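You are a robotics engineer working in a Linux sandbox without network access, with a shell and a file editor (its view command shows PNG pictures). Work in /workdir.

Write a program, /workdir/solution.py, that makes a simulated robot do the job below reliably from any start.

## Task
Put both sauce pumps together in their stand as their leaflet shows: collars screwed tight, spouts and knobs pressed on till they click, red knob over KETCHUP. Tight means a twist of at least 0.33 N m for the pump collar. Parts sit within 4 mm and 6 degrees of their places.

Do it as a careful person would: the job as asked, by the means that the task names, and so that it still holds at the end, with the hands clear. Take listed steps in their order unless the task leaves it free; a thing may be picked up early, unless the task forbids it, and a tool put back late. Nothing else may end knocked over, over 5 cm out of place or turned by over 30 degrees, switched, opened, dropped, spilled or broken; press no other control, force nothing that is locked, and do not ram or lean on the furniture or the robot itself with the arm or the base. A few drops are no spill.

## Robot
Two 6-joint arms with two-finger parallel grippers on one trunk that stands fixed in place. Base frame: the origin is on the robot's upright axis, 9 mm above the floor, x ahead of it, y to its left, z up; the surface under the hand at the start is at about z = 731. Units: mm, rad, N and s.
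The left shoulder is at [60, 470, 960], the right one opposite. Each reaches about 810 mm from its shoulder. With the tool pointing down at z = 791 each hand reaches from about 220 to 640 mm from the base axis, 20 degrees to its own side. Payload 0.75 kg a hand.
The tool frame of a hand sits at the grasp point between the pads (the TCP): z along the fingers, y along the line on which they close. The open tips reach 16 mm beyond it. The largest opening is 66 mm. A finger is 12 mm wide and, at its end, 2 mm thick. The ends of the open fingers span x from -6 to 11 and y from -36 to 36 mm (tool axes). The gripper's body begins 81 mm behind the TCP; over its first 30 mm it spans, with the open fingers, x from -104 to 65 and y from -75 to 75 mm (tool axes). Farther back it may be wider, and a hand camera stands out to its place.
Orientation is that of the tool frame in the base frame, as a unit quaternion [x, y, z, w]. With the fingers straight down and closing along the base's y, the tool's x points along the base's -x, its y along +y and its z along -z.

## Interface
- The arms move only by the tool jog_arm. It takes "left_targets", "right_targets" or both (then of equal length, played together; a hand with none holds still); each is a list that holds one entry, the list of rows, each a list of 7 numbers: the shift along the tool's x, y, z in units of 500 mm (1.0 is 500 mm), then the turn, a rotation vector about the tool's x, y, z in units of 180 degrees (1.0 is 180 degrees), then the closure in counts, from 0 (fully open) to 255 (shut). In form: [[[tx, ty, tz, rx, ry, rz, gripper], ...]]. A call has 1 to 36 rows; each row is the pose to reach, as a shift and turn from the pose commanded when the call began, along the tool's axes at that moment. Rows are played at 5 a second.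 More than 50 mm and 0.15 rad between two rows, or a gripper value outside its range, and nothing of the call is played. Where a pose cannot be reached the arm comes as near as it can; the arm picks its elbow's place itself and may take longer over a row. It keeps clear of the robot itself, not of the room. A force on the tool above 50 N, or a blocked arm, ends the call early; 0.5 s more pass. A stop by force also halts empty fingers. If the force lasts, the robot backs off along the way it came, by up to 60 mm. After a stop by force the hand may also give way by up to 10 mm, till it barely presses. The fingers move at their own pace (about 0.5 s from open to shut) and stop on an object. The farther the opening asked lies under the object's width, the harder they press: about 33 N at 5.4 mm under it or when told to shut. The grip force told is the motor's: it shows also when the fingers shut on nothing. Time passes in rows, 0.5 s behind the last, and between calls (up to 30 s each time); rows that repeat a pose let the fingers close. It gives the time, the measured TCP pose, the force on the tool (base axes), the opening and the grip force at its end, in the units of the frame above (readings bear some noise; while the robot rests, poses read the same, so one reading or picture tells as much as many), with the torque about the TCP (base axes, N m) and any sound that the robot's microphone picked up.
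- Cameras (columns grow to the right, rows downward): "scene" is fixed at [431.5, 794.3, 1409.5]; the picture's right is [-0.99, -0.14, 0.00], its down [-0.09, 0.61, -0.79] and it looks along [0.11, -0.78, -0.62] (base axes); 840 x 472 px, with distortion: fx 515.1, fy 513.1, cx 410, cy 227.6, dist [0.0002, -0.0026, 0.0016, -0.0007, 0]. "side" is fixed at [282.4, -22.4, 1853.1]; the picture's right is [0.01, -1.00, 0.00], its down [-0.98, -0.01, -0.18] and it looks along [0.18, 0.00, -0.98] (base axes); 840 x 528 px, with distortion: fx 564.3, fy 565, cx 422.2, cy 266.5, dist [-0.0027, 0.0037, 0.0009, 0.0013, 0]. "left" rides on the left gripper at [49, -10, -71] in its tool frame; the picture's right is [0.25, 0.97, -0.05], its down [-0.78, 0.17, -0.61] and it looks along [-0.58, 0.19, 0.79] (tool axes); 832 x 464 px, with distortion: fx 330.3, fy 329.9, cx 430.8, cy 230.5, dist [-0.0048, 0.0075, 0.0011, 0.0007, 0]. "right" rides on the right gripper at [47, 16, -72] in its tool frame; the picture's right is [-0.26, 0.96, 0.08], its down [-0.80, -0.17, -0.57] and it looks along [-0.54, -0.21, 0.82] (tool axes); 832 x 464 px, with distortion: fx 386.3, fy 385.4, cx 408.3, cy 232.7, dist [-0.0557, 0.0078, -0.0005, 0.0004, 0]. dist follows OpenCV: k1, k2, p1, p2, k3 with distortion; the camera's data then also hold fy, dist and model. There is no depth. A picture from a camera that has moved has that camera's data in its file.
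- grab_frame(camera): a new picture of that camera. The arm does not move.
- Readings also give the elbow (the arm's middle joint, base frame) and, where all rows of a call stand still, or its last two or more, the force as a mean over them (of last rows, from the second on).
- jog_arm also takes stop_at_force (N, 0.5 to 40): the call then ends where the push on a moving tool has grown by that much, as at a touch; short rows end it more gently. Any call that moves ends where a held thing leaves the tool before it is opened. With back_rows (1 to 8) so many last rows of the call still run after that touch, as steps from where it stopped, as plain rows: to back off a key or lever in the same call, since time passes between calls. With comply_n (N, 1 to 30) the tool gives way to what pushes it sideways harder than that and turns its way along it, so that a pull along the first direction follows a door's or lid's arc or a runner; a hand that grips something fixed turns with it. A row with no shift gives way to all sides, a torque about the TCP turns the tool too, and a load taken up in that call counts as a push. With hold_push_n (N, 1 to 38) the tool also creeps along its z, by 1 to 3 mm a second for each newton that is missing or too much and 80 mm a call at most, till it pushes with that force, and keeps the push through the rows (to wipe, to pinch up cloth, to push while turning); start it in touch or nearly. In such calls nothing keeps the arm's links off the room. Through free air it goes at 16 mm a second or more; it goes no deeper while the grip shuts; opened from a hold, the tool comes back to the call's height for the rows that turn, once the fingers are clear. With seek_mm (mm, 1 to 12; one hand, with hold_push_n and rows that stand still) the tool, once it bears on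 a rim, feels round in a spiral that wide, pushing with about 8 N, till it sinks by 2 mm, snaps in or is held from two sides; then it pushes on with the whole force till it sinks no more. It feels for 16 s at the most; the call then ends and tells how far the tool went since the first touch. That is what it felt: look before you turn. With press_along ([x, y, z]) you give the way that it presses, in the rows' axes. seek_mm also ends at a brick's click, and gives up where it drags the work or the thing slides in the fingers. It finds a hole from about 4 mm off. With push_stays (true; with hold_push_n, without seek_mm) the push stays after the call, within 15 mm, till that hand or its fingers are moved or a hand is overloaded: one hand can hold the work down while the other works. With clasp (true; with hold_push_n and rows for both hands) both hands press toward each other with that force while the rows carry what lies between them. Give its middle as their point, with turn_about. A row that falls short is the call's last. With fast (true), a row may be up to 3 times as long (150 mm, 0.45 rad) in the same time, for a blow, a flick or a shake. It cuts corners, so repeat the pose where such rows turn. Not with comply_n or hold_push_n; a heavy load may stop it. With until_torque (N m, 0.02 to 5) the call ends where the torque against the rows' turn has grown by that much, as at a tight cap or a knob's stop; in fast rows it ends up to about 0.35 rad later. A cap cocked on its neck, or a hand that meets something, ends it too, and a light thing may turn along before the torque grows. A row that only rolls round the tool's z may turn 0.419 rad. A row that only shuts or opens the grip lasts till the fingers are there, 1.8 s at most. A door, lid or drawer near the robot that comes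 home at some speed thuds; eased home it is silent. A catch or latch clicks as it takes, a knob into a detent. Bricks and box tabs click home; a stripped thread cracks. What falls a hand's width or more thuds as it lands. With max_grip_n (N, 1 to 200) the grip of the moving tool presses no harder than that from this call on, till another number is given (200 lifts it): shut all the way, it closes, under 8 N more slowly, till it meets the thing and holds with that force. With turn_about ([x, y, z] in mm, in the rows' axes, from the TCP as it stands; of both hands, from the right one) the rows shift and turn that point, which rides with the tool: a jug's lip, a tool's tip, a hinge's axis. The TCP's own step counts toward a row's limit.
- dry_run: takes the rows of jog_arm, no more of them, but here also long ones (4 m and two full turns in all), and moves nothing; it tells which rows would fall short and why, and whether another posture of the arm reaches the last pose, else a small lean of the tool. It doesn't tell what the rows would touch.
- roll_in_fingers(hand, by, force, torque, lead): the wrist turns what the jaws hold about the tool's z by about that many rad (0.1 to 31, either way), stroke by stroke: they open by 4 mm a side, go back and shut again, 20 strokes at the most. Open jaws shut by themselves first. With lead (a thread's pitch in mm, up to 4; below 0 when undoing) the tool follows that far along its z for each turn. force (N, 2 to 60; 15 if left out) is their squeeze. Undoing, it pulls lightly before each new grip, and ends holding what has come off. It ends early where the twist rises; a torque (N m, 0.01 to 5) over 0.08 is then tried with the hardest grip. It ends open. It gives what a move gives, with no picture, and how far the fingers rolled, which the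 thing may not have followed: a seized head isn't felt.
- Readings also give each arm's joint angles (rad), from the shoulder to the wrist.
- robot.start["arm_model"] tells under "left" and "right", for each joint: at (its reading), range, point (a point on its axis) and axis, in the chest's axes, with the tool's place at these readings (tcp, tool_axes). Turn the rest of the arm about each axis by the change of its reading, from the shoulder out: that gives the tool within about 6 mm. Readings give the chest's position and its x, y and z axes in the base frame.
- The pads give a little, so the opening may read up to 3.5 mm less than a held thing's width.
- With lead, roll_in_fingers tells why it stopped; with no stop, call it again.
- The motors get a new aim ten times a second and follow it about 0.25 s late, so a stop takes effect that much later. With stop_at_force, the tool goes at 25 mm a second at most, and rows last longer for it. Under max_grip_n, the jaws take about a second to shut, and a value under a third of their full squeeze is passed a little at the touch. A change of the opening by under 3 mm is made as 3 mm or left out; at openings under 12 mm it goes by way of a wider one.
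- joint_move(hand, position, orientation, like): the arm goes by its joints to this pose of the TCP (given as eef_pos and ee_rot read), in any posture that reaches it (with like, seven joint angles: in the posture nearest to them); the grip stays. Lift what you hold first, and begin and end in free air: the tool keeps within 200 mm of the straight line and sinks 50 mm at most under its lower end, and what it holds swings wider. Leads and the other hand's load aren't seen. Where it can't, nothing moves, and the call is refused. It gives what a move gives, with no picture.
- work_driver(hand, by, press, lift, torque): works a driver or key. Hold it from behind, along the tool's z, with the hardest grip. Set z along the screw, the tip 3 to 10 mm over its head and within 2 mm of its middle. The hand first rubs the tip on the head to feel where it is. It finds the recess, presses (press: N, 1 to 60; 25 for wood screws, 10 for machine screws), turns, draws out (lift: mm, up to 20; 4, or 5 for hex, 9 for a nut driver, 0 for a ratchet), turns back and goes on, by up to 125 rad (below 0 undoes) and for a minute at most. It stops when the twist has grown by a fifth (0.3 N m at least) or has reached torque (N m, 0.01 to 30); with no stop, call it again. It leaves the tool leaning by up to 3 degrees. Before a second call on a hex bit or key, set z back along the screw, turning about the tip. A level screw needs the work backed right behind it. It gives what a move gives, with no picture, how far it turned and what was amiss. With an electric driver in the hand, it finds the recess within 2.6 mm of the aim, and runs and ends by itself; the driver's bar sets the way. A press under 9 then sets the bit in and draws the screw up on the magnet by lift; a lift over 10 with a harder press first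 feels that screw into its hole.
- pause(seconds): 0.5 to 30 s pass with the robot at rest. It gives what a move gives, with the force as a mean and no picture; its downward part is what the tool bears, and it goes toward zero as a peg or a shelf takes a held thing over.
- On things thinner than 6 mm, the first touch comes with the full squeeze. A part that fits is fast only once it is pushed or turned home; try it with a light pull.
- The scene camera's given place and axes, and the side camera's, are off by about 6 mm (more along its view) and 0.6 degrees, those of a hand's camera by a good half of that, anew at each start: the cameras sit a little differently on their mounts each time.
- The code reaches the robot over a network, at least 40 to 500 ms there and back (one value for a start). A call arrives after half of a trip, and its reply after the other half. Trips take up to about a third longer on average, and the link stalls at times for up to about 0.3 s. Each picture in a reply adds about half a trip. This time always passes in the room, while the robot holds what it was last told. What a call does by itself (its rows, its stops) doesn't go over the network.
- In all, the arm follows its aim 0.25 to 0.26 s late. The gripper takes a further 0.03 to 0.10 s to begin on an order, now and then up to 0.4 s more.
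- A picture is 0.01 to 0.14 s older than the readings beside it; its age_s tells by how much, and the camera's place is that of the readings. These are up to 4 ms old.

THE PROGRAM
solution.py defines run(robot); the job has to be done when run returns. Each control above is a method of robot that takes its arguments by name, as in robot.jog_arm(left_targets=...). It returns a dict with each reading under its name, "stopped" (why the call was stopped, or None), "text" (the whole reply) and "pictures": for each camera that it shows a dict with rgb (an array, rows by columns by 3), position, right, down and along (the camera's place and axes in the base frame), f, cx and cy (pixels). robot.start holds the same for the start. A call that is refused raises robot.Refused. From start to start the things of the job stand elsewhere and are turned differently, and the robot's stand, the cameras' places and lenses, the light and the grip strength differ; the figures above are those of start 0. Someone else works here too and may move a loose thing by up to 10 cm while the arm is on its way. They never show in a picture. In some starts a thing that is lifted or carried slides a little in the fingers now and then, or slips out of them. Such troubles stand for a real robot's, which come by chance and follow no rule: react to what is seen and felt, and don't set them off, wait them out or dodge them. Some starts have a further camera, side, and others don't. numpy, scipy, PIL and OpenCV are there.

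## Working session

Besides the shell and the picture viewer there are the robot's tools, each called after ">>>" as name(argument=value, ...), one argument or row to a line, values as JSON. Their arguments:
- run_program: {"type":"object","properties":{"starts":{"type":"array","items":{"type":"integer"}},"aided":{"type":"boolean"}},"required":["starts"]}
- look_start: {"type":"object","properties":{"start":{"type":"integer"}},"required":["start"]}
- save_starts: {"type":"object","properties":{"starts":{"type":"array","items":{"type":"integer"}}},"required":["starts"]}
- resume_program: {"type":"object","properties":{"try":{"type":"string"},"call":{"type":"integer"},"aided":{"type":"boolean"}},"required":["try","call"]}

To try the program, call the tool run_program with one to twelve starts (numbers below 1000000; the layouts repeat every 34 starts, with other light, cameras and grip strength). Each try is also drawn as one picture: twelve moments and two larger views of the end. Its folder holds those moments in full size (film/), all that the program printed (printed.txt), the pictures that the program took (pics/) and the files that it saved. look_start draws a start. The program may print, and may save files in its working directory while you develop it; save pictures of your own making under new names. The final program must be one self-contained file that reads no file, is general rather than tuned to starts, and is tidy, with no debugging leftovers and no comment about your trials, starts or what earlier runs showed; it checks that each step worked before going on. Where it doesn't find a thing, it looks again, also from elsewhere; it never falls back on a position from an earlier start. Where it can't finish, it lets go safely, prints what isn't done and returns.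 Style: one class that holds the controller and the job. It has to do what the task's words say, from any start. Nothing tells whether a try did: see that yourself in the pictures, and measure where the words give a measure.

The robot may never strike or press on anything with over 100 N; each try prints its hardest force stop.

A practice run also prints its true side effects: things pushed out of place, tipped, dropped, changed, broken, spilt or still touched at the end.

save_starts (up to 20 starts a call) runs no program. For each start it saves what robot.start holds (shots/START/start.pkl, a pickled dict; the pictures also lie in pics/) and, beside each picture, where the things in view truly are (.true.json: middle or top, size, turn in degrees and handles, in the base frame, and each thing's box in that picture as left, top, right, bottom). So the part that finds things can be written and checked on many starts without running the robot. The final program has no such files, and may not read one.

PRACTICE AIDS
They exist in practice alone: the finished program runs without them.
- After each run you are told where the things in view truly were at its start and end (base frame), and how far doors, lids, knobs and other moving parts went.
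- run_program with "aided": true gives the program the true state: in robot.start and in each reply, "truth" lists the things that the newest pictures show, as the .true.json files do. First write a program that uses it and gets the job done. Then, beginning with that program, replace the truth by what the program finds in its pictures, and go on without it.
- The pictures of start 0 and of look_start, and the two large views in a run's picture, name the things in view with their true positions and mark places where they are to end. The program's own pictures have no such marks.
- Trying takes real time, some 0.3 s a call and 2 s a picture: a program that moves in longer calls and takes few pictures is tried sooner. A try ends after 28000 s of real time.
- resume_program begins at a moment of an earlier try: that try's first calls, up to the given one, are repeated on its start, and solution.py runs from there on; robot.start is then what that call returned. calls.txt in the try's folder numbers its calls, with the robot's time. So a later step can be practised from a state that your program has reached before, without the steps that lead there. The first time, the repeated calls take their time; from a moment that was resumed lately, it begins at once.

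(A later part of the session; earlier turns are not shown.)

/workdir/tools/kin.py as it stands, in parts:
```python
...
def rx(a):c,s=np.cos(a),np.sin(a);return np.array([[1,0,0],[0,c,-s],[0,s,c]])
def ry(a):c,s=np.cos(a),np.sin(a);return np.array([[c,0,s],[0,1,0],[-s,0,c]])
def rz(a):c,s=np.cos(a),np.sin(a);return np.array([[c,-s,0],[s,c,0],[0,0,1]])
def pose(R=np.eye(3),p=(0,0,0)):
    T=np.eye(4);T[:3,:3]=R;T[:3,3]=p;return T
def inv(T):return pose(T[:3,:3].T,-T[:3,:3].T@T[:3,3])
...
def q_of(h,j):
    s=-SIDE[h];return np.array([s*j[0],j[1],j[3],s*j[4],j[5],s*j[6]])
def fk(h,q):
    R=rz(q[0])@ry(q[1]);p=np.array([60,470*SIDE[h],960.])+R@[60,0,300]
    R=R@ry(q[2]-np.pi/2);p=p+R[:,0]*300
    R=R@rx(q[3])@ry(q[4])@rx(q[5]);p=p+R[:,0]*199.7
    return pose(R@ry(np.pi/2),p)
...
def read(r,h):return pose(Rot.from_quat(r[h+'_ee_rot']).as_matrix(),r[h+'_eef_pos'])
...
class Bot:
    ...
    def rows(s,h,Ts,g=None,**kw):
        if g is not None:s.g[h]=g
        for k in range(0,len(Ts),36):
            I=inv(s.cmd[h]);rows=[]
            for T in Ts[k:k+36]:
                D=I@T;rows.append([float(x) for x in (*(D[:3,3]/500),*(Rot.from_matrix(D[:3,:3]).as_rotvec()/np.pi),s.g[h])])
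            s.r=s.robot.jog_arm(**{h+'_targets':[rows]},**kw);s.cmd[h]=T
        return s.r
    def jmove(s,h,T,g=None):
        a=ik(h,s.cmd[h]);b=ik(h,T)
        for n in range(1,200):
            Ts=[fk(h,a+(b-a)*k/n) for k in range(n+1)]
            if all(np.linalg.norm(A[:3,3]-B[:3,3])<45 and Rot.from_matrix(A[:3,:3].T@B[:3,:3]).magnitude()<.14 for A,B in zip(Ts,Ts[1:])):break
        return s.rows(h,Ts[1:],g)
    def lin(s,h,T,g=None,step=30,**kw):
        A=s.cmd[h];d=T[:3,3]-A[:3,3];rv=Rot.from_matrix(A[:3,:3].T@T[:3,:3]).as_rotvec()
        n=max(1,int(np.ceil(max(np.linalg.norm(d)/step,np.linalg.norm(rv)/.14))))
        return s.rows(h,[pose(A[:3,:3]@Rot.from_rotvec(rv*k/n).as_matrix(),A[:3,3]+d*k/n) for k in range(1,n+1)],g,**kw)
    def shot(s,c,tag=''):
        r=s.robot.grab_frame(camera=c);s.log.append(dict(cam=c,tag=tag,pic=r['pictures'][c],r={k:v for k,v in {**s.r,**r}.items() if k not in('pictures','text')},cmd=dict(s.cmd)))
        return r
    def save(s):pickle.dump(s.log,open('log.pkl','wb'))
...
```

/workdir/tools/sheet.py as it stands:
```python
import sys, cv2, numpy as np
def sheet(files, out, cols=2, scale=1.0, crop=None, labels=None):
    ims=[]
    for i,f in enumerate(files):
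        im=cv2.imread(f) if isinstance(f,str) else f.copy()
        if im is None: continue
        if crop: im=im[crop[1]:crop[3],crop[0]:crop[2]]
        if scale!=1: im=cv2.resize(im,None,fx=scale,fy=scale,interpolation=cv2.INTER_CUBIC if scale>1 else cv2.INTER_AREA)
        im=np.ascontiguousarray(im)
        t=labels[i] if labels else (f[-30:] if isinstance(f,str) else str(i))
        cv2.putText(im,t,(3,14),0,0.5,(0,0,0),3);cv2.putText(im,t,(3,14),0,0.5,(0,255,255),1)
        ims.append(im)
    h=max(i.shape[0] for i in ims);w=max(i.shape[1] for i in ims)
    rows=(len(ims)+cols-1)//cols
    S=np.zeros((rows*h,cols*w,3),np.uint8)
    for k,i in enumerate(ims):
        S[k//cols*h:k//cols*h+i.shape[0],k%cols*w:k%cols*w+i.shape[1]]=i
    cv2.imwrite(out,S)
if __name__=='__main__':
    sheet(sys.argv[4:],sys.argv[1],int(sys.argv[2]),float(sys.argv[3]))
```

View /workdir/v/a.png

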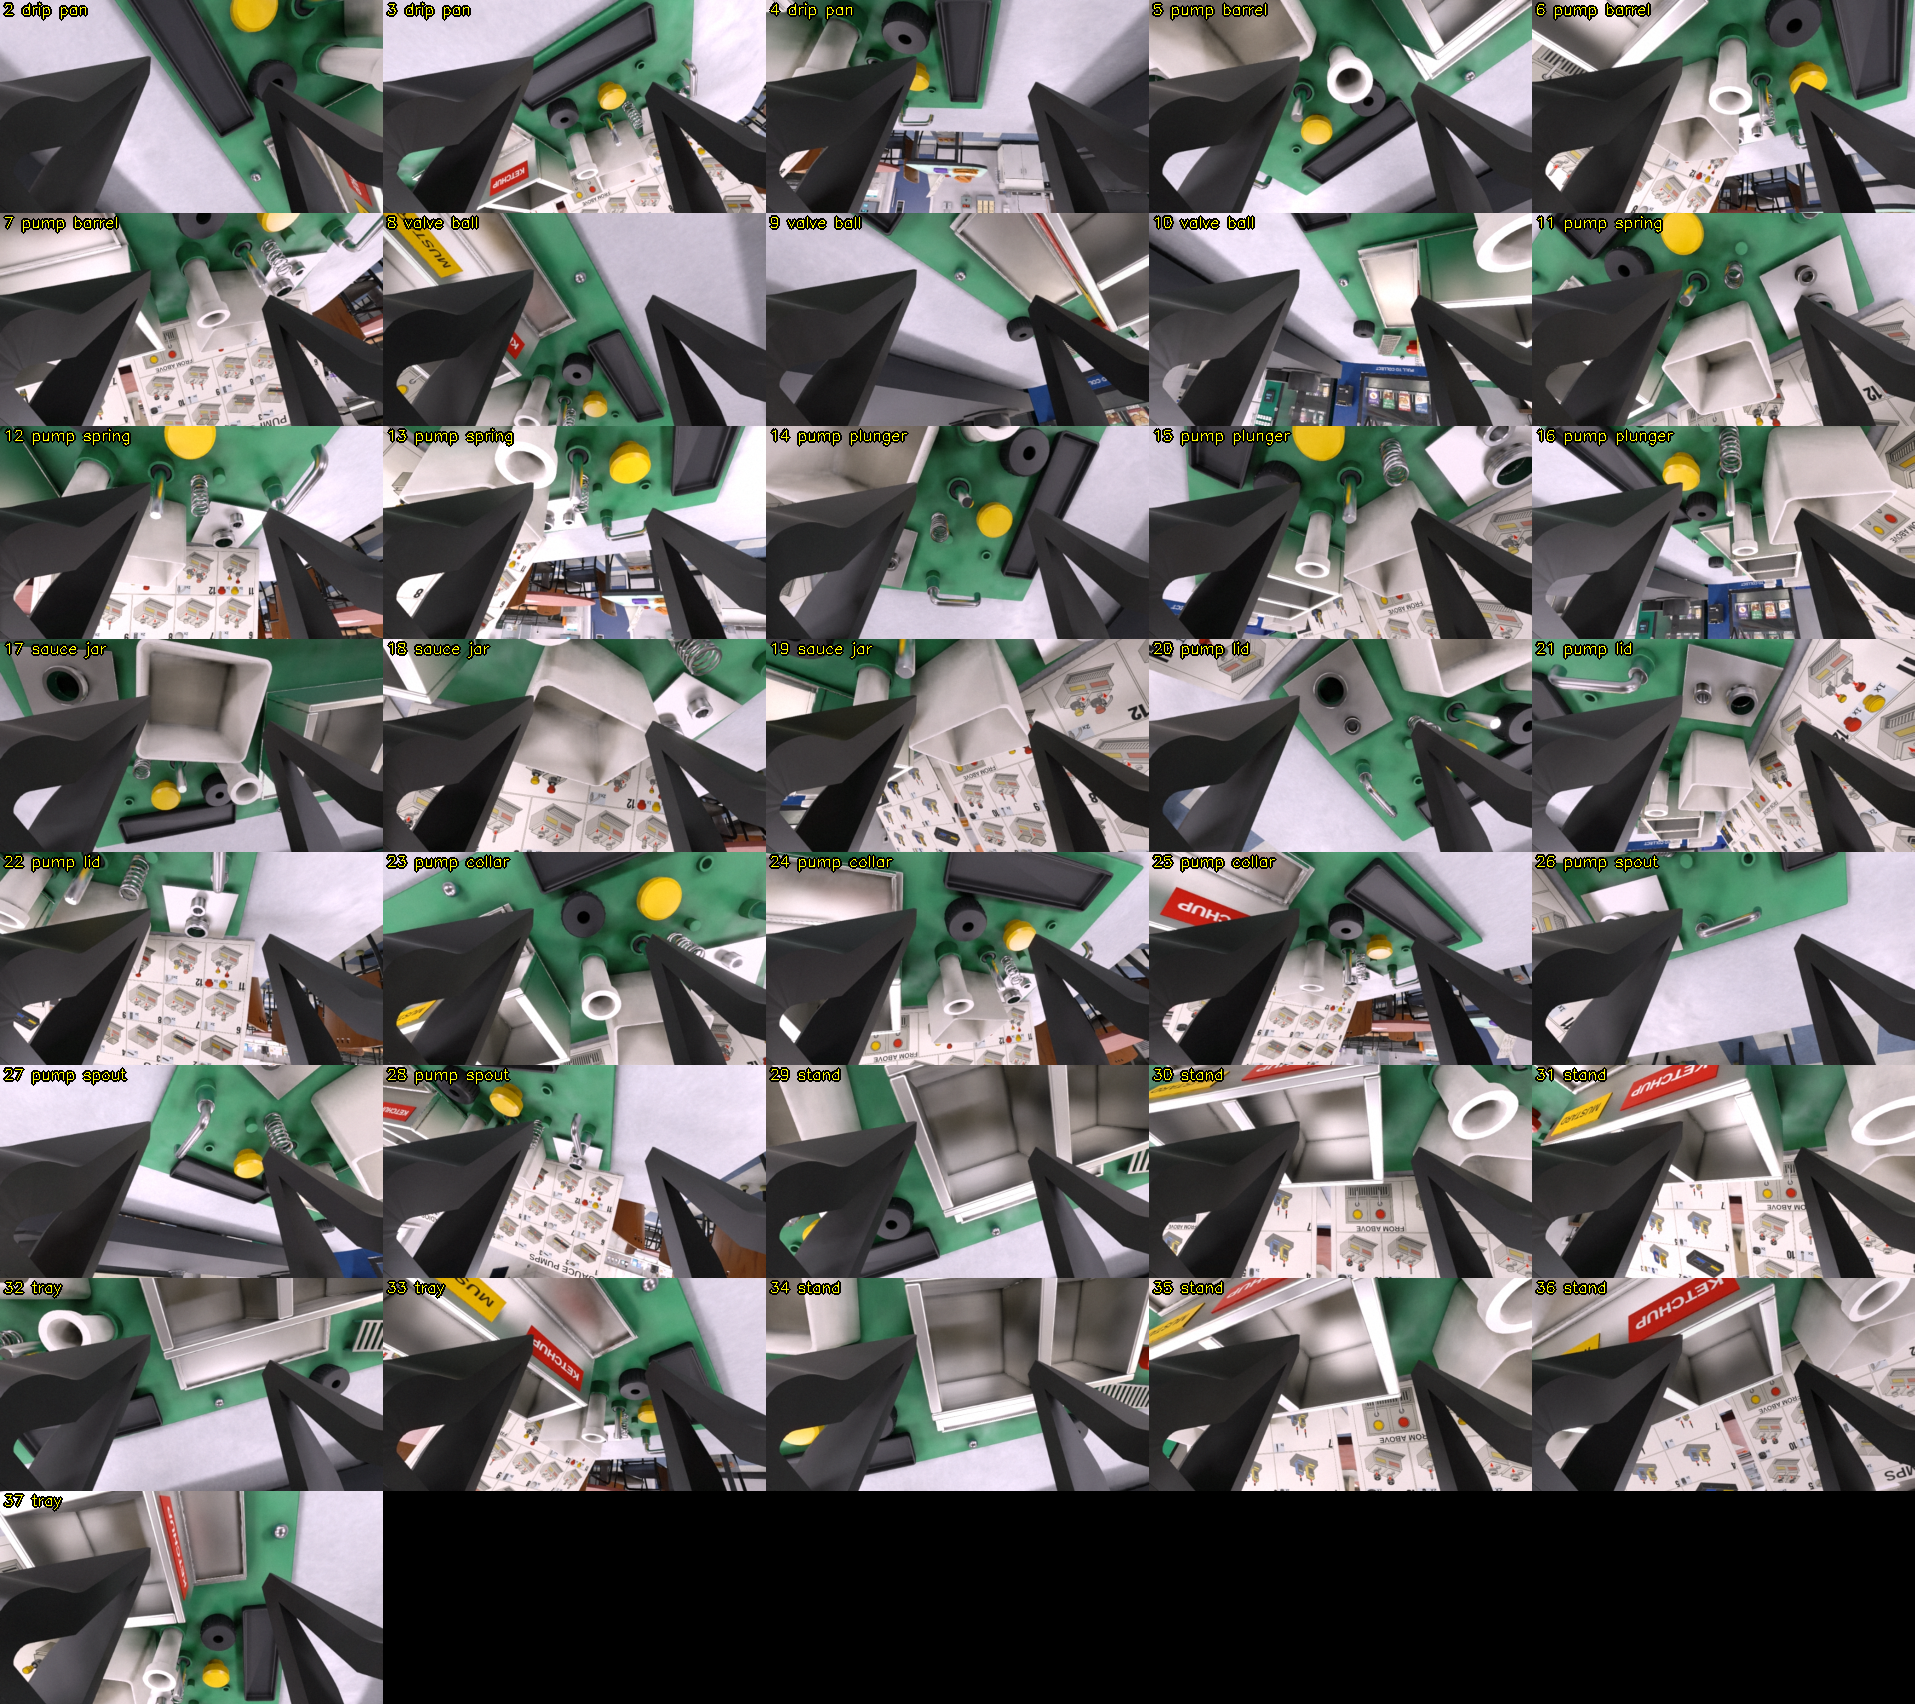

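```bash
cd /workdir && python3 - <<'EOF'
import sys; sys.path.insert(0,'tools')
import pickle,cv2,numpy as np
from sheet import sheet
L=pickle.load(open('runs/006_start6/log.pkl','rb'))
def c(i,x,y,w=300,h=200):
    return cv2.resize(L[i]['pic']['rgb'][y:y+h,x:x+w,::-1][::-1,::-1],(630,420),interpolation=cv2.INTER_CUBIC)
sheet([c(21,0,0),c(21,280,10),c(15,330,10),c(12,300,0),c(27,300,20,360,240),c(24,340,60),c(30,250,0,450,300),c(37,200,0,450,300),c(29,250,20,570,380)],'v/a.png',3,1)
EOF
```

```text
(no output)
```

View /workdir/v/a.png

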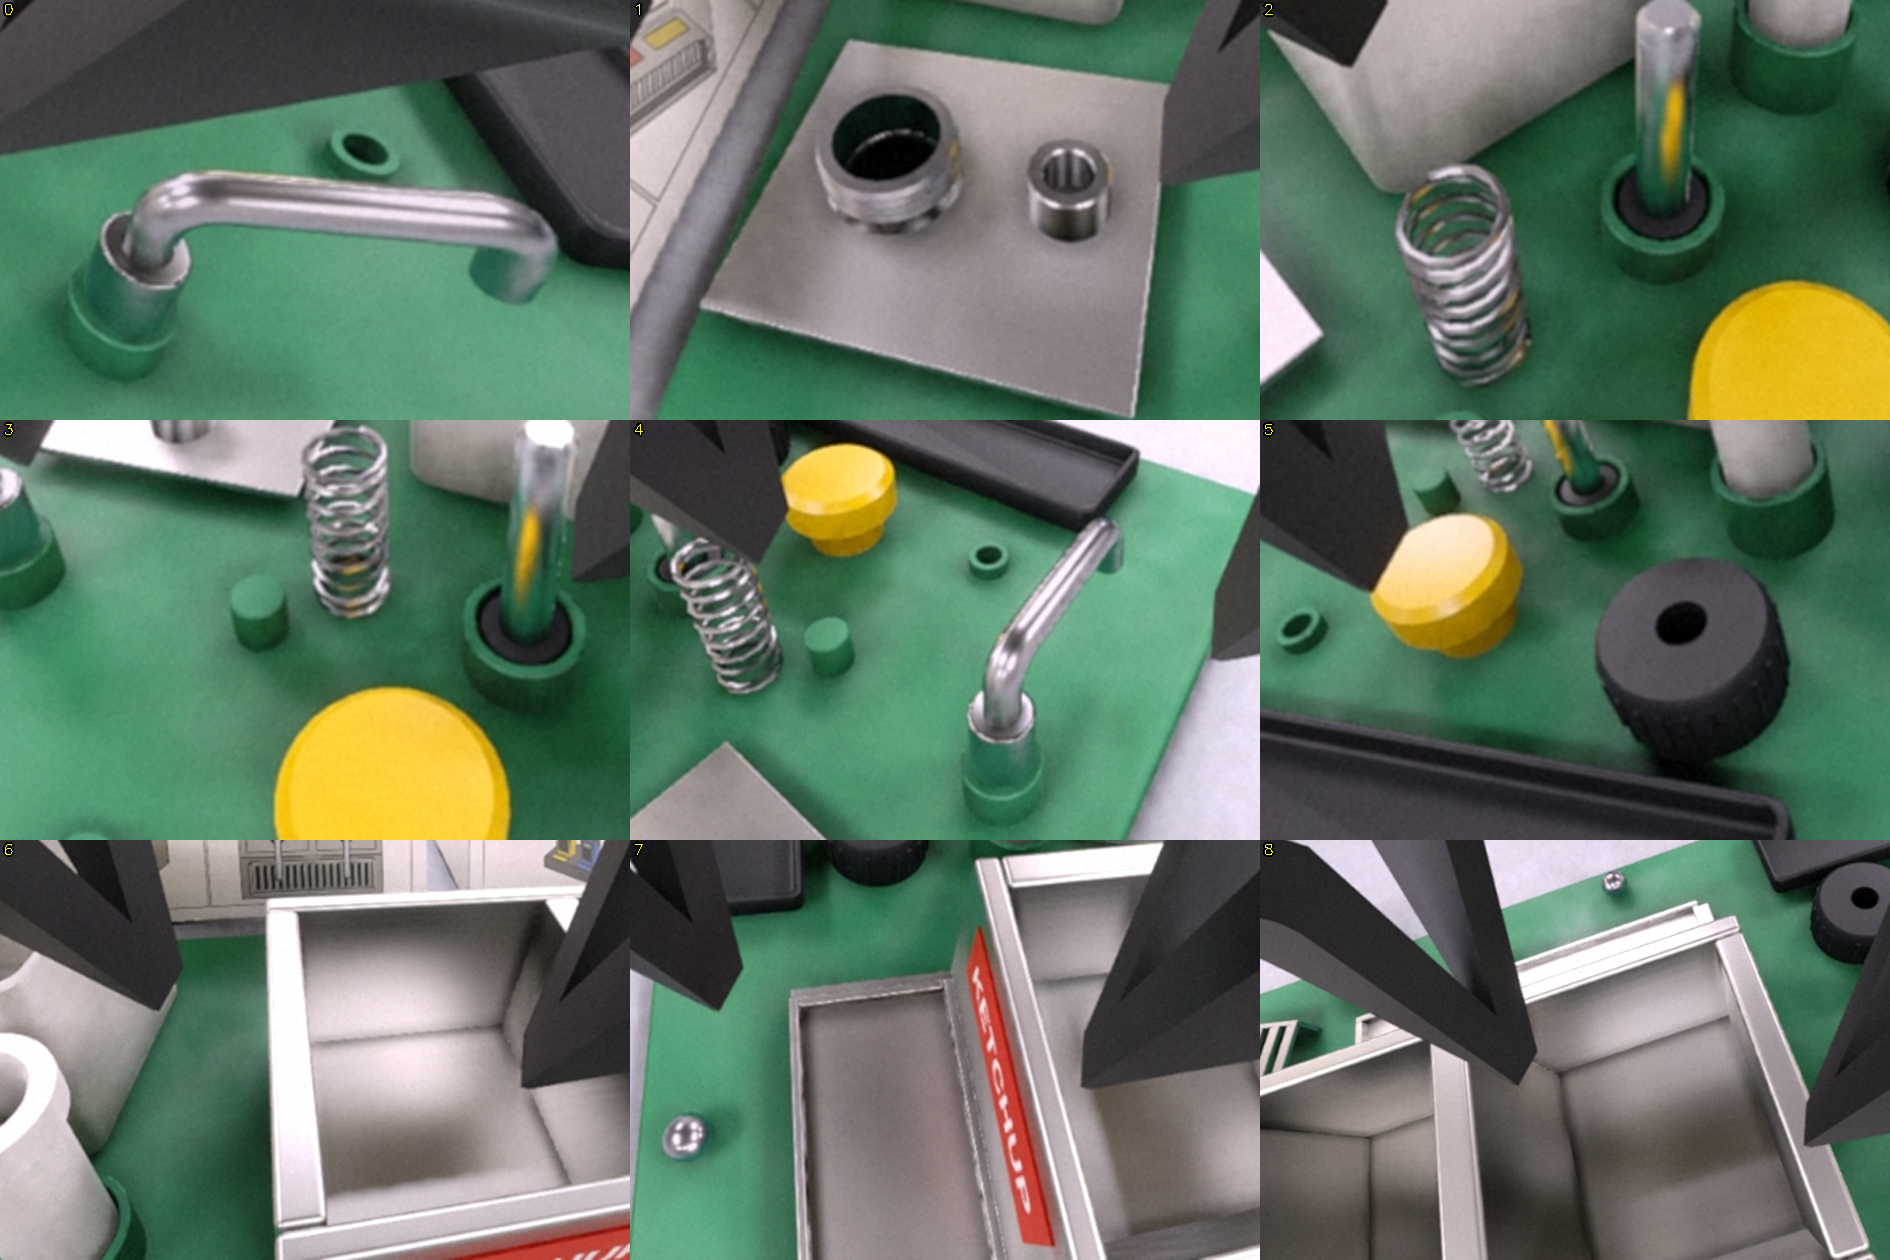

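```bash
cd /workdir && cat > solution.py <<'EOF'
import sys;sys.path.insert(0,'/workdir/tools')
from kin import *
D=np.diag([-1.,1,-1]);rad=np.radians
def tool(yaw,tilt,p):return pose(rz(rad(yaw))@ry(-rad(tilt))@D,p)
def run(robot):
    b=Bot(robot);tr=robot.start['truth']
    z=[t for t in tr if t['name']=='sauce jar'][0]['foot_top_z'][0]
    def get(n,s=1):return np.array([t['centre'] for t in tr if t['name']==n and t['centre'][1]*s>0][0])
    b.jmove('left',tool(0,0,[400,260,1000]))
    C=pose(rz(rad(90))@ry(rad(90))@rz(rad(90))@rx(-.2),[400,-20,960]);b.jmove('right',C@inv(b.mount['right']))
    print(b.cmd['right'])
    for yaw in(0,45,90,-45,-90,-135,-180):
        b.jmove('left',tool(yaw,0,[400,330,850+25]));b.shot('right','far')
        b.jmove('left',tool(yaw,0,[400,190,900]));b.shot('right','mid')
    for g in(0,128,255):
        for yaw in(0,90,-180):
            b.jmove('left',tool(yaw,0,[400,190,930]),g);b.jmove('left',tool(yaw,0,[400,140,930]),g);b.shot('right','near');b.jmove('left',tool(yaw,0,[400,190,930]),g)
        b.shot('left','own');print(g,b.r['left_gripper_width'])
    def show(n,p,yaw,tilt,pre=0,dz=0,yaws=(0,90)):
        T=tool(yaw,tilt,p);U=tool(yaw,tilt,[p[0],p[1],z+200])
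        b.jmove('left',U,pre);b.lin('left',tool(yaw,tilt,p+[0,0,30]));b.lin('left',T,step=10);b.shot('left',n+' open')
        b.rows('left',[T],255);b.shot('left',n+' shut');print(n,b.r['left_gripper_width'],b.r['left_grasp_force'],np.array(b.r['left_eef_pos'])-p)
        b.lin('left',U,step=20);b.shot('left',n+' up');print(b.r['left_gripper_width'],b.r['stopped'])
        for y in yaws:
            b.jmove('left',tool(y,0,[400,200,960+dz]));b.jmove('left',tool(y,0,[400,130 if n not in('pan','jar') else 200,960+dz]));b.shot('right',n)
        b.jmove('left',tool(-90,0,[400,200,960+dz]));b.jmove('left',tool(-90,50,[400,130+dz*1.5,960+dz]));b.shot('right',n)
        b.jmove('left',U);b.lin('left',tool(yaw,tilt,p+[0,0,8]),step=20);b.rows('left',[b.cmd['left']],pre);b.lin('left',U)
    show('spout',get('pump spout')+[-3,0,30],0,0)
    show('lid',get('pump lid')+[12,1,14],-20,20)
    show('plunger',get('pump plunger')+[0,0,35],0,0,dz=30,pre=100,yaws=(0,))
    show('knob',np.array([497,223,z+30]),0,0,yaws=(0,))
    show('collar',get('pump collar')+[0,0,12],0,0,yaws=(0,))
    show('barrel',get('pump barrel')+[0,0,45],0,0,dz=40,yaws=(0,))
    show('pan',get('drip pan')+[0,0,16],-90,0)
    show('jar',get('sauce jar')+[10,46,40],-13,25,pre=100,dz=50)
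    b.save();print(len(b.log))
EOF
```

```text
(no output)
```

>>> run_program(
  starts=[6],
  aided=true,
)

```text
start 6: the program crashed; ended at 272 s after 165 calls; force stops 0; side effects: none; picture: runs/007_start6/film.png
truly, at the start (base frame, mm): drip pan middle [424.0, 214.0, 766.0], turned 90.0 degrees; drip grate middle [436.0, -268.0, 767.0], turned 77.0 degrees; pump barrel middle [545.0, 140.0, 806.0], turned 100.0 degrees; valve ball middle [410.0, 27.0, 767.0], turned 162.0 degrees; pump spring middle [559.0, 247.0, 784.0], turned -17.0 degrees; pump plunger middle [544.0, 204.0, 795.0], turned 65.0 degrees; sauce jar middle [631.0, 181.0, 805.0], turned 167.0 degrees; pump lid middle [638.0, 308.0, 772.0], turned -97.0 degrees; pump barrel middle [550.0, -204.0, 806.0], turned 112.0 degrees; valve ball middle [468.0, -417.0, 767.0], turned 115.0 degrees; pump spring middle [518.0, -342.0, 784.0], turned 156.0 degrees; pump plunger middle [563.0, -291.0, 795.0], turned 161.0 degrees; sauce jar middle [636.0, -216.0, 805.0], turned -3.0 degrees; pump lid middle [644.0, -376.0, 772.0], turned 83.0 degrees; pump collar middle [484.0, 149.0, 772.0], turned -149.0 degrees; pump spout middle [520.0, 336.0, 787.0], turned -89.0 degrees
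truly, at the end (base frame, mm): drip pan middle [424.0, 214.0, 766.0], turned 90.0 degrees; drip grate middle [436.0, -268.0, 767.0], turned 77.0 degrees; pump barrel middle [545.0, 140.0, 806.0], turned 100.0 degrees; valve ball middle [410.0, 27.0, 767.0], turned 162.0 degrees; pump spring middle [559.0, 247.0, 784.0], turned -17.0 degrees; pump plunger middle [544.0, 204.0, 795.0], turned 65.0 degrees; sauce jar middle [631.0, 181.0, 805.0], turned 167.0 degrees; pump lid middle [637.0, 308.0, 772.0], turned -97.0 degrees; pump barrel middle [550.0, -204.0, 806.0], turned 112.0 degrees; valve ball middle [468.0, -417.0, 767.0], turned 115.0 degrees; pump spring middle [518.0, -342.0, 784.0], turned 156.0 degrees; pump plunger middle [563.0, -291.0, 795.0], turned 161.0 degrees; sauce jar middle [636.0, -216.0, 805.0], turned -3.0 degrees; pump lid middle [644.0, -376.0, 772.0], turned 83.0 degrees; pump collar middle [487.0, 146.0, 772.0], turned -139.0 degrees; pump spout middle [522.0, 317.0, 766.0], turned -1.0 degrees
[[ 1.57641597e-01 -9.87022999e-01 -3.05732889e-02  4.02795076e+02]
 [-4.84115342e-01 -1.04230596e-01  8.68774032e-01  6.33220750e+01]
 [-8.60686623e-01 -1.22153928e-01 -4.94264054e-01  9.66605253e+02]
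 [ 0.00000000e+00  0.00000000e+00  0.00000000e+00  1.00000000e+00]]
0 66.0
128 33.0
255 0.0
spout 8.2 33.3 [2.1 0.1 3.1]
7.8 None
lid 35.4 33.0 [ 1.2 -4.5  3.3]
35.4 None
plunger 10.5 32.9 [ 2.  -1.   2.9]
10.5 None
knob 39.8 33.0 [ 2.3 -1.8  4.3]
39.8 None
collar 46.9 33.4 [ 1.4 -4.3  5.3]
46.2 None
Traceback (most recent call last):
  File "solution.py", line 33, in run
    show('barrel',get('pump barrel')+[0,0,45],0,0,dz=40,yaws=(0,))
    ~~~~^^^^^^^^^^^^^^^^^^^^^^^^^^^^^^^^^^^^^^^^^^^^^^^^^^^^^^^^^^
  File "solution.py", line 21, in show
    b.jmove('left',U,pre);b.lin('left',tool(yaw,tilt,p+[0,0,30]));b.lin('left',T,step=10);b.shot('left',n+' open')
    ~~~~~~~^^^^^^^^^^^^^^
  File "/workdir/tools/kin.py", line 50, in jmove
    Ts=[fk(h,a+(b-a)*k/n) for k in range(n+1)]
                ~^~
TypeError: unsupported operand type(s) for -: 'NoneType' and 'float'
```

```bash
cd /workdir && python3 - <<'EOF'
import sys,glob; sys.path.insert(0,'tools')
import pickle,cv2,numpy as np
from sheet import sheet
F=sorted(glob.glob('runs/007_start6/pics/*_right.png'))[1:]
sheet([cv2.imread(f)[::-1,::-1] for f in F],'v/a.png',5,0.46,labels=[f[-13:-10] for f in F])
EOF
```

```text
(no output)
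```

View /workdir/v/a.png

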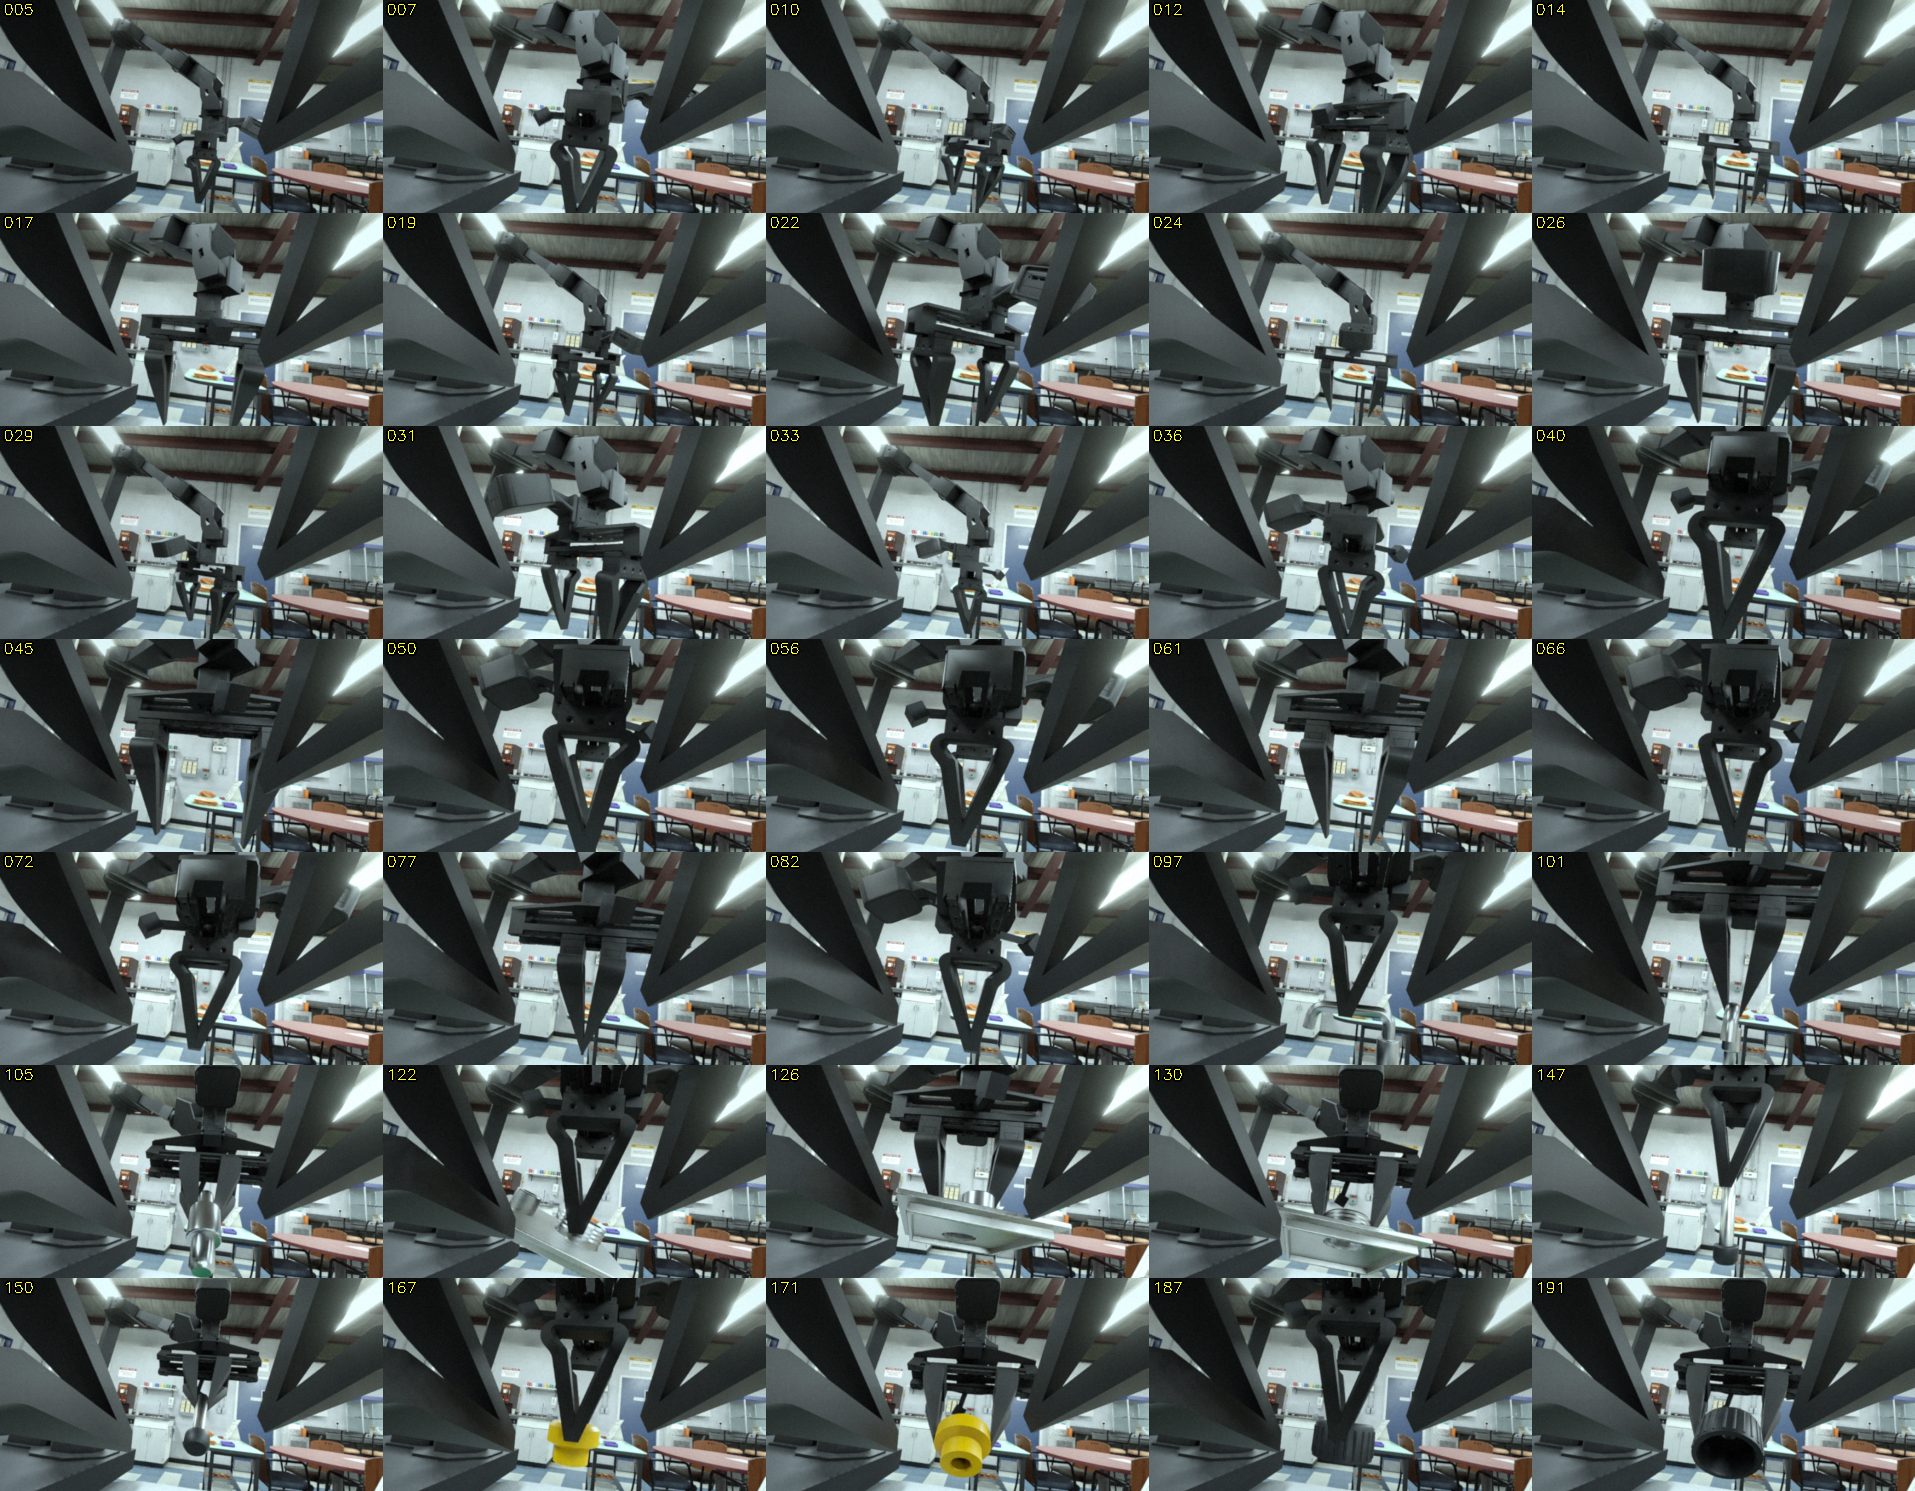

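```bash
cd /workdir && python3 - <<'EOF'
import sys,glob; sys.path.insert(0,'tools')
import pickle,cv2,numpy as np
from sheet import sheet
def c(i,x,y,w,h):
    return cv2.resize(cv2.imread(f'runs/007_start6/pics/{i:03d}_right.png')[::-1,::-1][y:y+h,x:x+w],(630,420),interpolation=cv2.INTER_CUBIC)
ims=[c(97,270,264,300,200),c(122,250,234,345,230),c(126,270,214,375,250),c(147,270,234,345,230),c(167,300,304,240,160),c(191,300,294,255,170)]
ims[-1]=(255*(ims[-1]/255)**.5).astype('u1')
sheet(ims,'v/a.png',3,1)
EOF
python3 - <<'EOF'
s=open('/workdir/solution.py').read()
a=s.index("    for yaw in(0,45");b=s.index("    def show(")
s=s[:a]+'''    for yaw in(0,45,90,135,-45,-90,-135,-180):
        if ik('left',tool(yaw,0,[400,260,900])) is None:continue
        b.jmove('left',tool(yaw,0,[400,260,900]),0);b.shot('right','mid')
    for g in(0,255):
        for yaw in(-180,-135,-90,-45,0,45,90):
            b.jmove('left',tool(yaw,0,[400,190,950]),g);b.jmove('left',tool(yaw,0,[400,135,950]),g);b.shot('right','near');b.jmove('left',tool(yaw,0,[400,190,950]),g)
    b.jmove('left',tool(-90,-10,[330,150,800]))
    for g in(0,64,128,192,255):
        b.rows('left',[b.cmd['left']],g);b.shot('left','own')
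'''+s[b:]
a=s.index("    show('spout'");b=s.index("    b.save()")
s=s[:a]+'''    show('spout',get('pump spout')+[-3,0,30],0,0,dz=40)
    show('barrel',get('pump barrel')+[0,0,45],-30,15,dz=55,yaws=(0,))
    show('pan',get('drip pan')+[0,0,14],-90,0,dz=10)
    show('jar',get('sauce jar')+[10,46,40],-13,25,pre=100,dz=50)
'''+s[b:]
s=s.replace("U=tool(yaw,tilt,[p[0],p[1],z+200])","U=tool(yaw,tilt,[p[0],p[1],z+190]);b.save()")
open('/workdir/solution.py','w').write(s)
EOF
```

```text
(no output)
```

View /workdir/v/a.png

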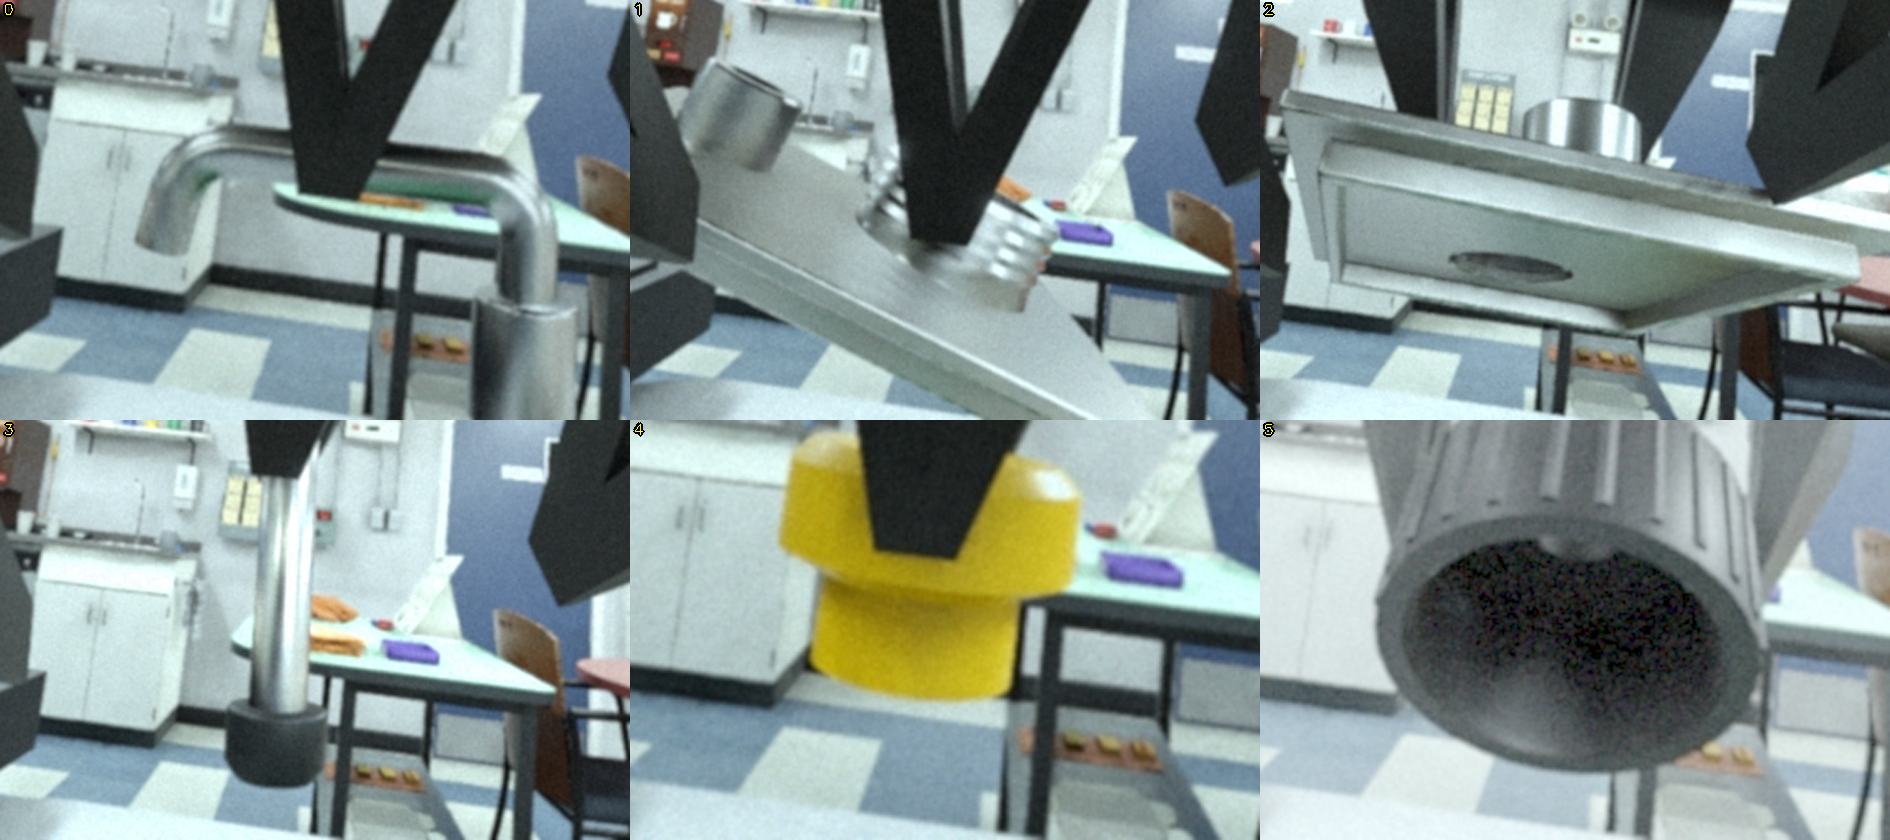

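>>> run_program(
  starts=[6],
  aided=true,
)

```text
start 6: the program ran to its end; ended at 242 s after 166 calls; force stops 0; side effects: none; picture: runs/008_start6/film.png
truly, at the start (base frame, mm): drip pan middle [424.0, 214.0, 766.0], turned 90.0 degrees; drip grate middle [436.0, -268.0, 767.0], turned 77.0 degrees; pump barrel middle [545.0, 140.0, 806.0], turned 100.0 degrees; valve ball middle [410.0, 27.0, 767.0], turned 162.0 degrees; pump spring middle [559.0, 247.0, 784.0], turned -17.0 degrees; pump plunger middle [544.0, 204.0, 795.0], turned 65.0 degrees; sauce jar middle [631.0, 181.0, 805.0], turned 167.0 degrees; pump lid middle [638.0, 308.0, 772.0], turned -97.0 degrees; pump barrel middle [550.0, -204.0, 806.0], turned 112.0 degrees; valve ball middle [468.0, -417.0, 767.0], turned 115.0 degrees; pump spring middle [518.0, -342.0, 784.0], turned 156.0 degrees; pump plunger middle [563.0, -291.0, 795.0], turned 161.0 degrees; sauce jar middle [636.0, -216.0, 805.0], turned -3.0 degrees; pump lid middle [644.0, -376.0, 772.0], turned 83.0 degrees; pump collar middle [484.0, 149.0, 772.0], turned -149.0 degrees; pump spout middle [520.0, 336.0, 787.0], turned -89.0 degrees
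truly, at the end (base frame, mm): drip pan middle [424.0, 214.0, 766.0], turned 90.0 degrees; drip grate middle [436.0, -268.0, 767.0], turned 77.0 degrees; pump barrel middle [545.0, 140.0, 806.0], turned 100.0 degrees; valve ball middle [410.0, 27.0, 767.0], turned 162.0 degrees; pump spring middle [559.0, 247.0, 784.0], turned -17.0 degrees; pump plunger middle [544.0, 204.0, 795.0], turned 65.0 degrees; sauce jar middle [631.0, 181.0, 805.0], turned 167.0 degrees; pump lid middle [638.0, 308.0, 772.0], turned -97.0 degrees; pump barrel middle [550.0, -204.0, 806.0], turned 112.0 degrees; valve ball middle [468.0, -417.0, 767.0], turned 115.0 degrees; pump spring middle [518.0, -342.0, 784.0], turned 156.0 degrees; pump plunger middle [563.0, -291.0, 795.0], turned 161.0 degrees; sauce jar middle [636.0, -216.0, 805.0], turned -3.0 degrees; pump lid middle [644.0, -376.0, 772.0], turned 83.0 degrees; pump collar middle [484.0, 149.0, 772.0], turned -149.0 degrees; pump spout middle [520.0, 336.0, 787.0], turned -89.0 degrees
[[ 1.57641597e-01 -9.87022999e-01 -3.05732889e-02  4.02795076e+02]
 [-4.84115342e-01 -1.04230596e-01  8.68774032e-01  6.33220750e+01]
 [-8.60686623e-01 -1.22153928e-01 -4.94264054e-01  9.66605253e+02]
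 [ 0.00000000e+00  0.00000000e+00  0.00000000e+00  1.00000000e+00]]
spout 0.0 26.2 [-44.7  99.   31.2]
0.0 None
barrel 0.0 25.5 [ 37.  136.9  47.8]
0.0 None
pan 0.0 24.4 [25.5 67.5 35.6]
0.0 None
jar 0.0 25.9 [-13.1 170.8  48.6]
0.0 None
50
```

```bash
cd /workdir && python3 - <<'EOF'
import sys,glob; sys.path.insert(0,'tools')
from kin import *
np.set_printoptions(precision=1,suppress=True,linewidth=200)
L=pickle.load(open('runs/008_start6/log.pkl','rb'))
K=set(L[0]['r'])
for e in L[:28]:
    D=inv(e['cmd']['left'])@read(e['r'],'left')
    print(e['tag'],e['cmd']['left'][:3,3],read(e['r'],'left')[:3,3]-e['cmd']['left'][:3,3],np.degrees(Rot.from_matrix(D[:3,:3]).as_rotvec()),fk('left',q_of('left',e['r']['left_joint angles']))[:3,3]-e['r']['left_eef_pos'],e['r']['left_contact_force'],{k:v for k,v in e['r'].items() if k not in K})
EOF
```

```text
mid [400. 260. 900.] [ 1.2 -2.6  5.7] [ 0.6 -0.5 -0.2] [ 0.3 -0.2 -0.3] [0.3, -0.6, 2.1] {}
mid [400. 260. 900.] [ 0.2 -3.2  3.9] [0.8 0.5 0.7] [ 0.4 -0.5  0.2] [-1.4, 0.4, 1.3] {}
mid [400. 260. 900.] [-0.6 -3.2  2.7] [0.  0.8 0.6] [ 0.5 -0.5  0.2] [-2.1, 1.0, 0.7] {}
mid [400. 260. 900.] [-0.1 -3.   2.7] [-0.5  0.6  0.9] [ 0.5 -0.6  0.2] [-0.2, 0.0, 1.1] {}
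mid [400. 260. 900.] [ 0.1 -2.9  2.7] [ 0.5 -0.7 -0.5] [ 0.3 -0.7  0.2] [2.8, -2.3, 1.3] {}
mid [400. 260. 900.] [-0.3 -2.6  2.7] [-0.1 -0.7 -0.3] [ 0.6 -0.5  0.2] [0.3, -0.6, 1.1] {}
mid [400. 260. 900.] [-0.3 -2.4  2.9] [-0.5 -0.3 -0.6] [ 0.7 -0.5 -0. ] [0.0, 0.2, 1.2] {}
mid [400. 260. 900.] [ 0.3 -2.5  2.8] [-0.6  0.2 -0.5] [ 0.6 -0.3  0.1] [1.8, -1.4, 1.8] {}
near [400. 135. 950.] [-1.9  1.9  1.3] [-0.2 -0.3  0.3] [ 0.9 -0.2 -0.6] [-6.4, 6.4, -1.3] {}
near [400. 135. 950.] [-1.2  1.   0.6] [-0.1 -0.1  0.2] [ 0.3 -0.  -0.4] [-6.2, 6.6, -1.0] {}
near [400. 135. 950.] [-2.6  1.8  0.9] [ 0.2 -0.1  0.4] [ 0.6 -0.  -0.2] [-5.1, 5.4, -1.5] {}
near [400. 135. 950.] [-1.   1.5  0.9] [0.2 0.2 0.3] [ 0.1 -0.7  0.1] [-6.0, 6.3, -1.9] {}
near [400. 135. 950.] [-2.1  1.4  0.4] [0.3 0.3 0.3] [ 0.5 -0.3 -0. ] [-5.7, 5.5, -1.3] {}
near [400. 135. 950.] [-1.5  1.6  0.7] [0.  0.5 0.4] [-0.3 -0.6 -0.3] [-6.8, 5.6, -1.3] {}
near [400. 135. 950.] [-1.3  1.9  0.9] [-0.1  0.1  0.2] [ 0.5  0.  -0.2] [-6.4, 6.1, -1.0] {}
near [400. 135. 950.] [-1.2  1.8  1.1] [-0.1 -0.2  0.3] [ 0.6 -0.   0.3] [-5.0, 6.4, -1.4] {}
near [400. 135. 950.] [-1.6  2.5  1.6] [-0.1 -0.3  0.5] [ 0.1 -0.4  0.4] [-6.7, 6.7, -2.0] {}
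near [400. 135. 950.] [-1.4  1.   1.4] [ 0.3 -0.3  0.5] [ 0.6 -0.1  0.6] [-5.1, 6.4, -1.9] {}
near [400. 135. 950.] [-0.9  0.9  1. ] [0.2 0.2 0.4] [ 0.1 -0.2 -0.1] [-6.2, 6.8, -2.1] {}
near [400. 135. 950.] [-2.   1.9  1.1] [0.  0.2 0.3] [-0.  -0.1 -0.4] [-5.8, 5.6, -0.4] {}
near [400. 135. 950.] [-1.4  0.9  0.1] [0.  0.3 0.2] [ 0.2 -0.4  0.7] [-6.6, 5.3, -2.3] {}
near [400. 135. 950.] [-1.3  1.8  0.8] [-0.2  0.2  0.2] [ 0.4 -0.3 -0.1] [-5.1, 5.1, -1.3] {}
own [330. 150. 800.] [59.1 36.5 23.4] [  0.6  -2.8 -27.6] [ 0.8  0.  -0.1] [1.8, -0.8, -3.5] {'left_mean force': [0.78, -0.27, -3.46], 'right_mean force': [0.58, 0.49, -0.57], 'stops so far': 1}
own [330. 150. 800.] [59.5 36.1 23.3] [  0.5  -3.  -27.6] [ 0.7  0.1 -0.1] [1.3, -1.9, -3.8] {'left_mean force': [1.23, -1.07, -3.3], 'right_mean force': [0.31, 0.7, -0.42], 'stops so far': 1}
own [330. 150. 800.] [58.7 36.2 23.3] [  0.7  -2.8 -27.7] [ 0.9  0.1 -0.1] [-0.4, -0.1, -2.5] {'left_mean force': [-0.33, 0.02, -3.15], 'right_mean force': [0.49, 0.42, -0.63], 'stops so far': 1}
own [330. 150. 800.] [59.6 36.9 23.4] [  0.5  -2.8 -27.7] [ 0.9 -0.2  0.8] [0.1, 0.7, -3.8] {'left_mean force': [-0.51, 0.94, -3.2], 'right_mean force': [0.7, 0.63, -0.56], 'stops so far': 1}
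own [330. 150. 800.] [60.2 35.8 24.9] [  0.5  -2.8 -27.9] [ 0.5  0.3 -0.4] [-0.6, 0.0, -2.0] {'left_mean force': [-0.93, 0.98, -2.6], 'right_mean force': [0.39, 0.47, -0.71], 'stops so far': 1}
spout open [517. 336. 817.] [-44.2  99.5  31.9] [  4.4  -5.1 -28. ] [-0.  -0.3  0. ] [0.9, -0.6, 3.2] {'stops so far': 1}
```

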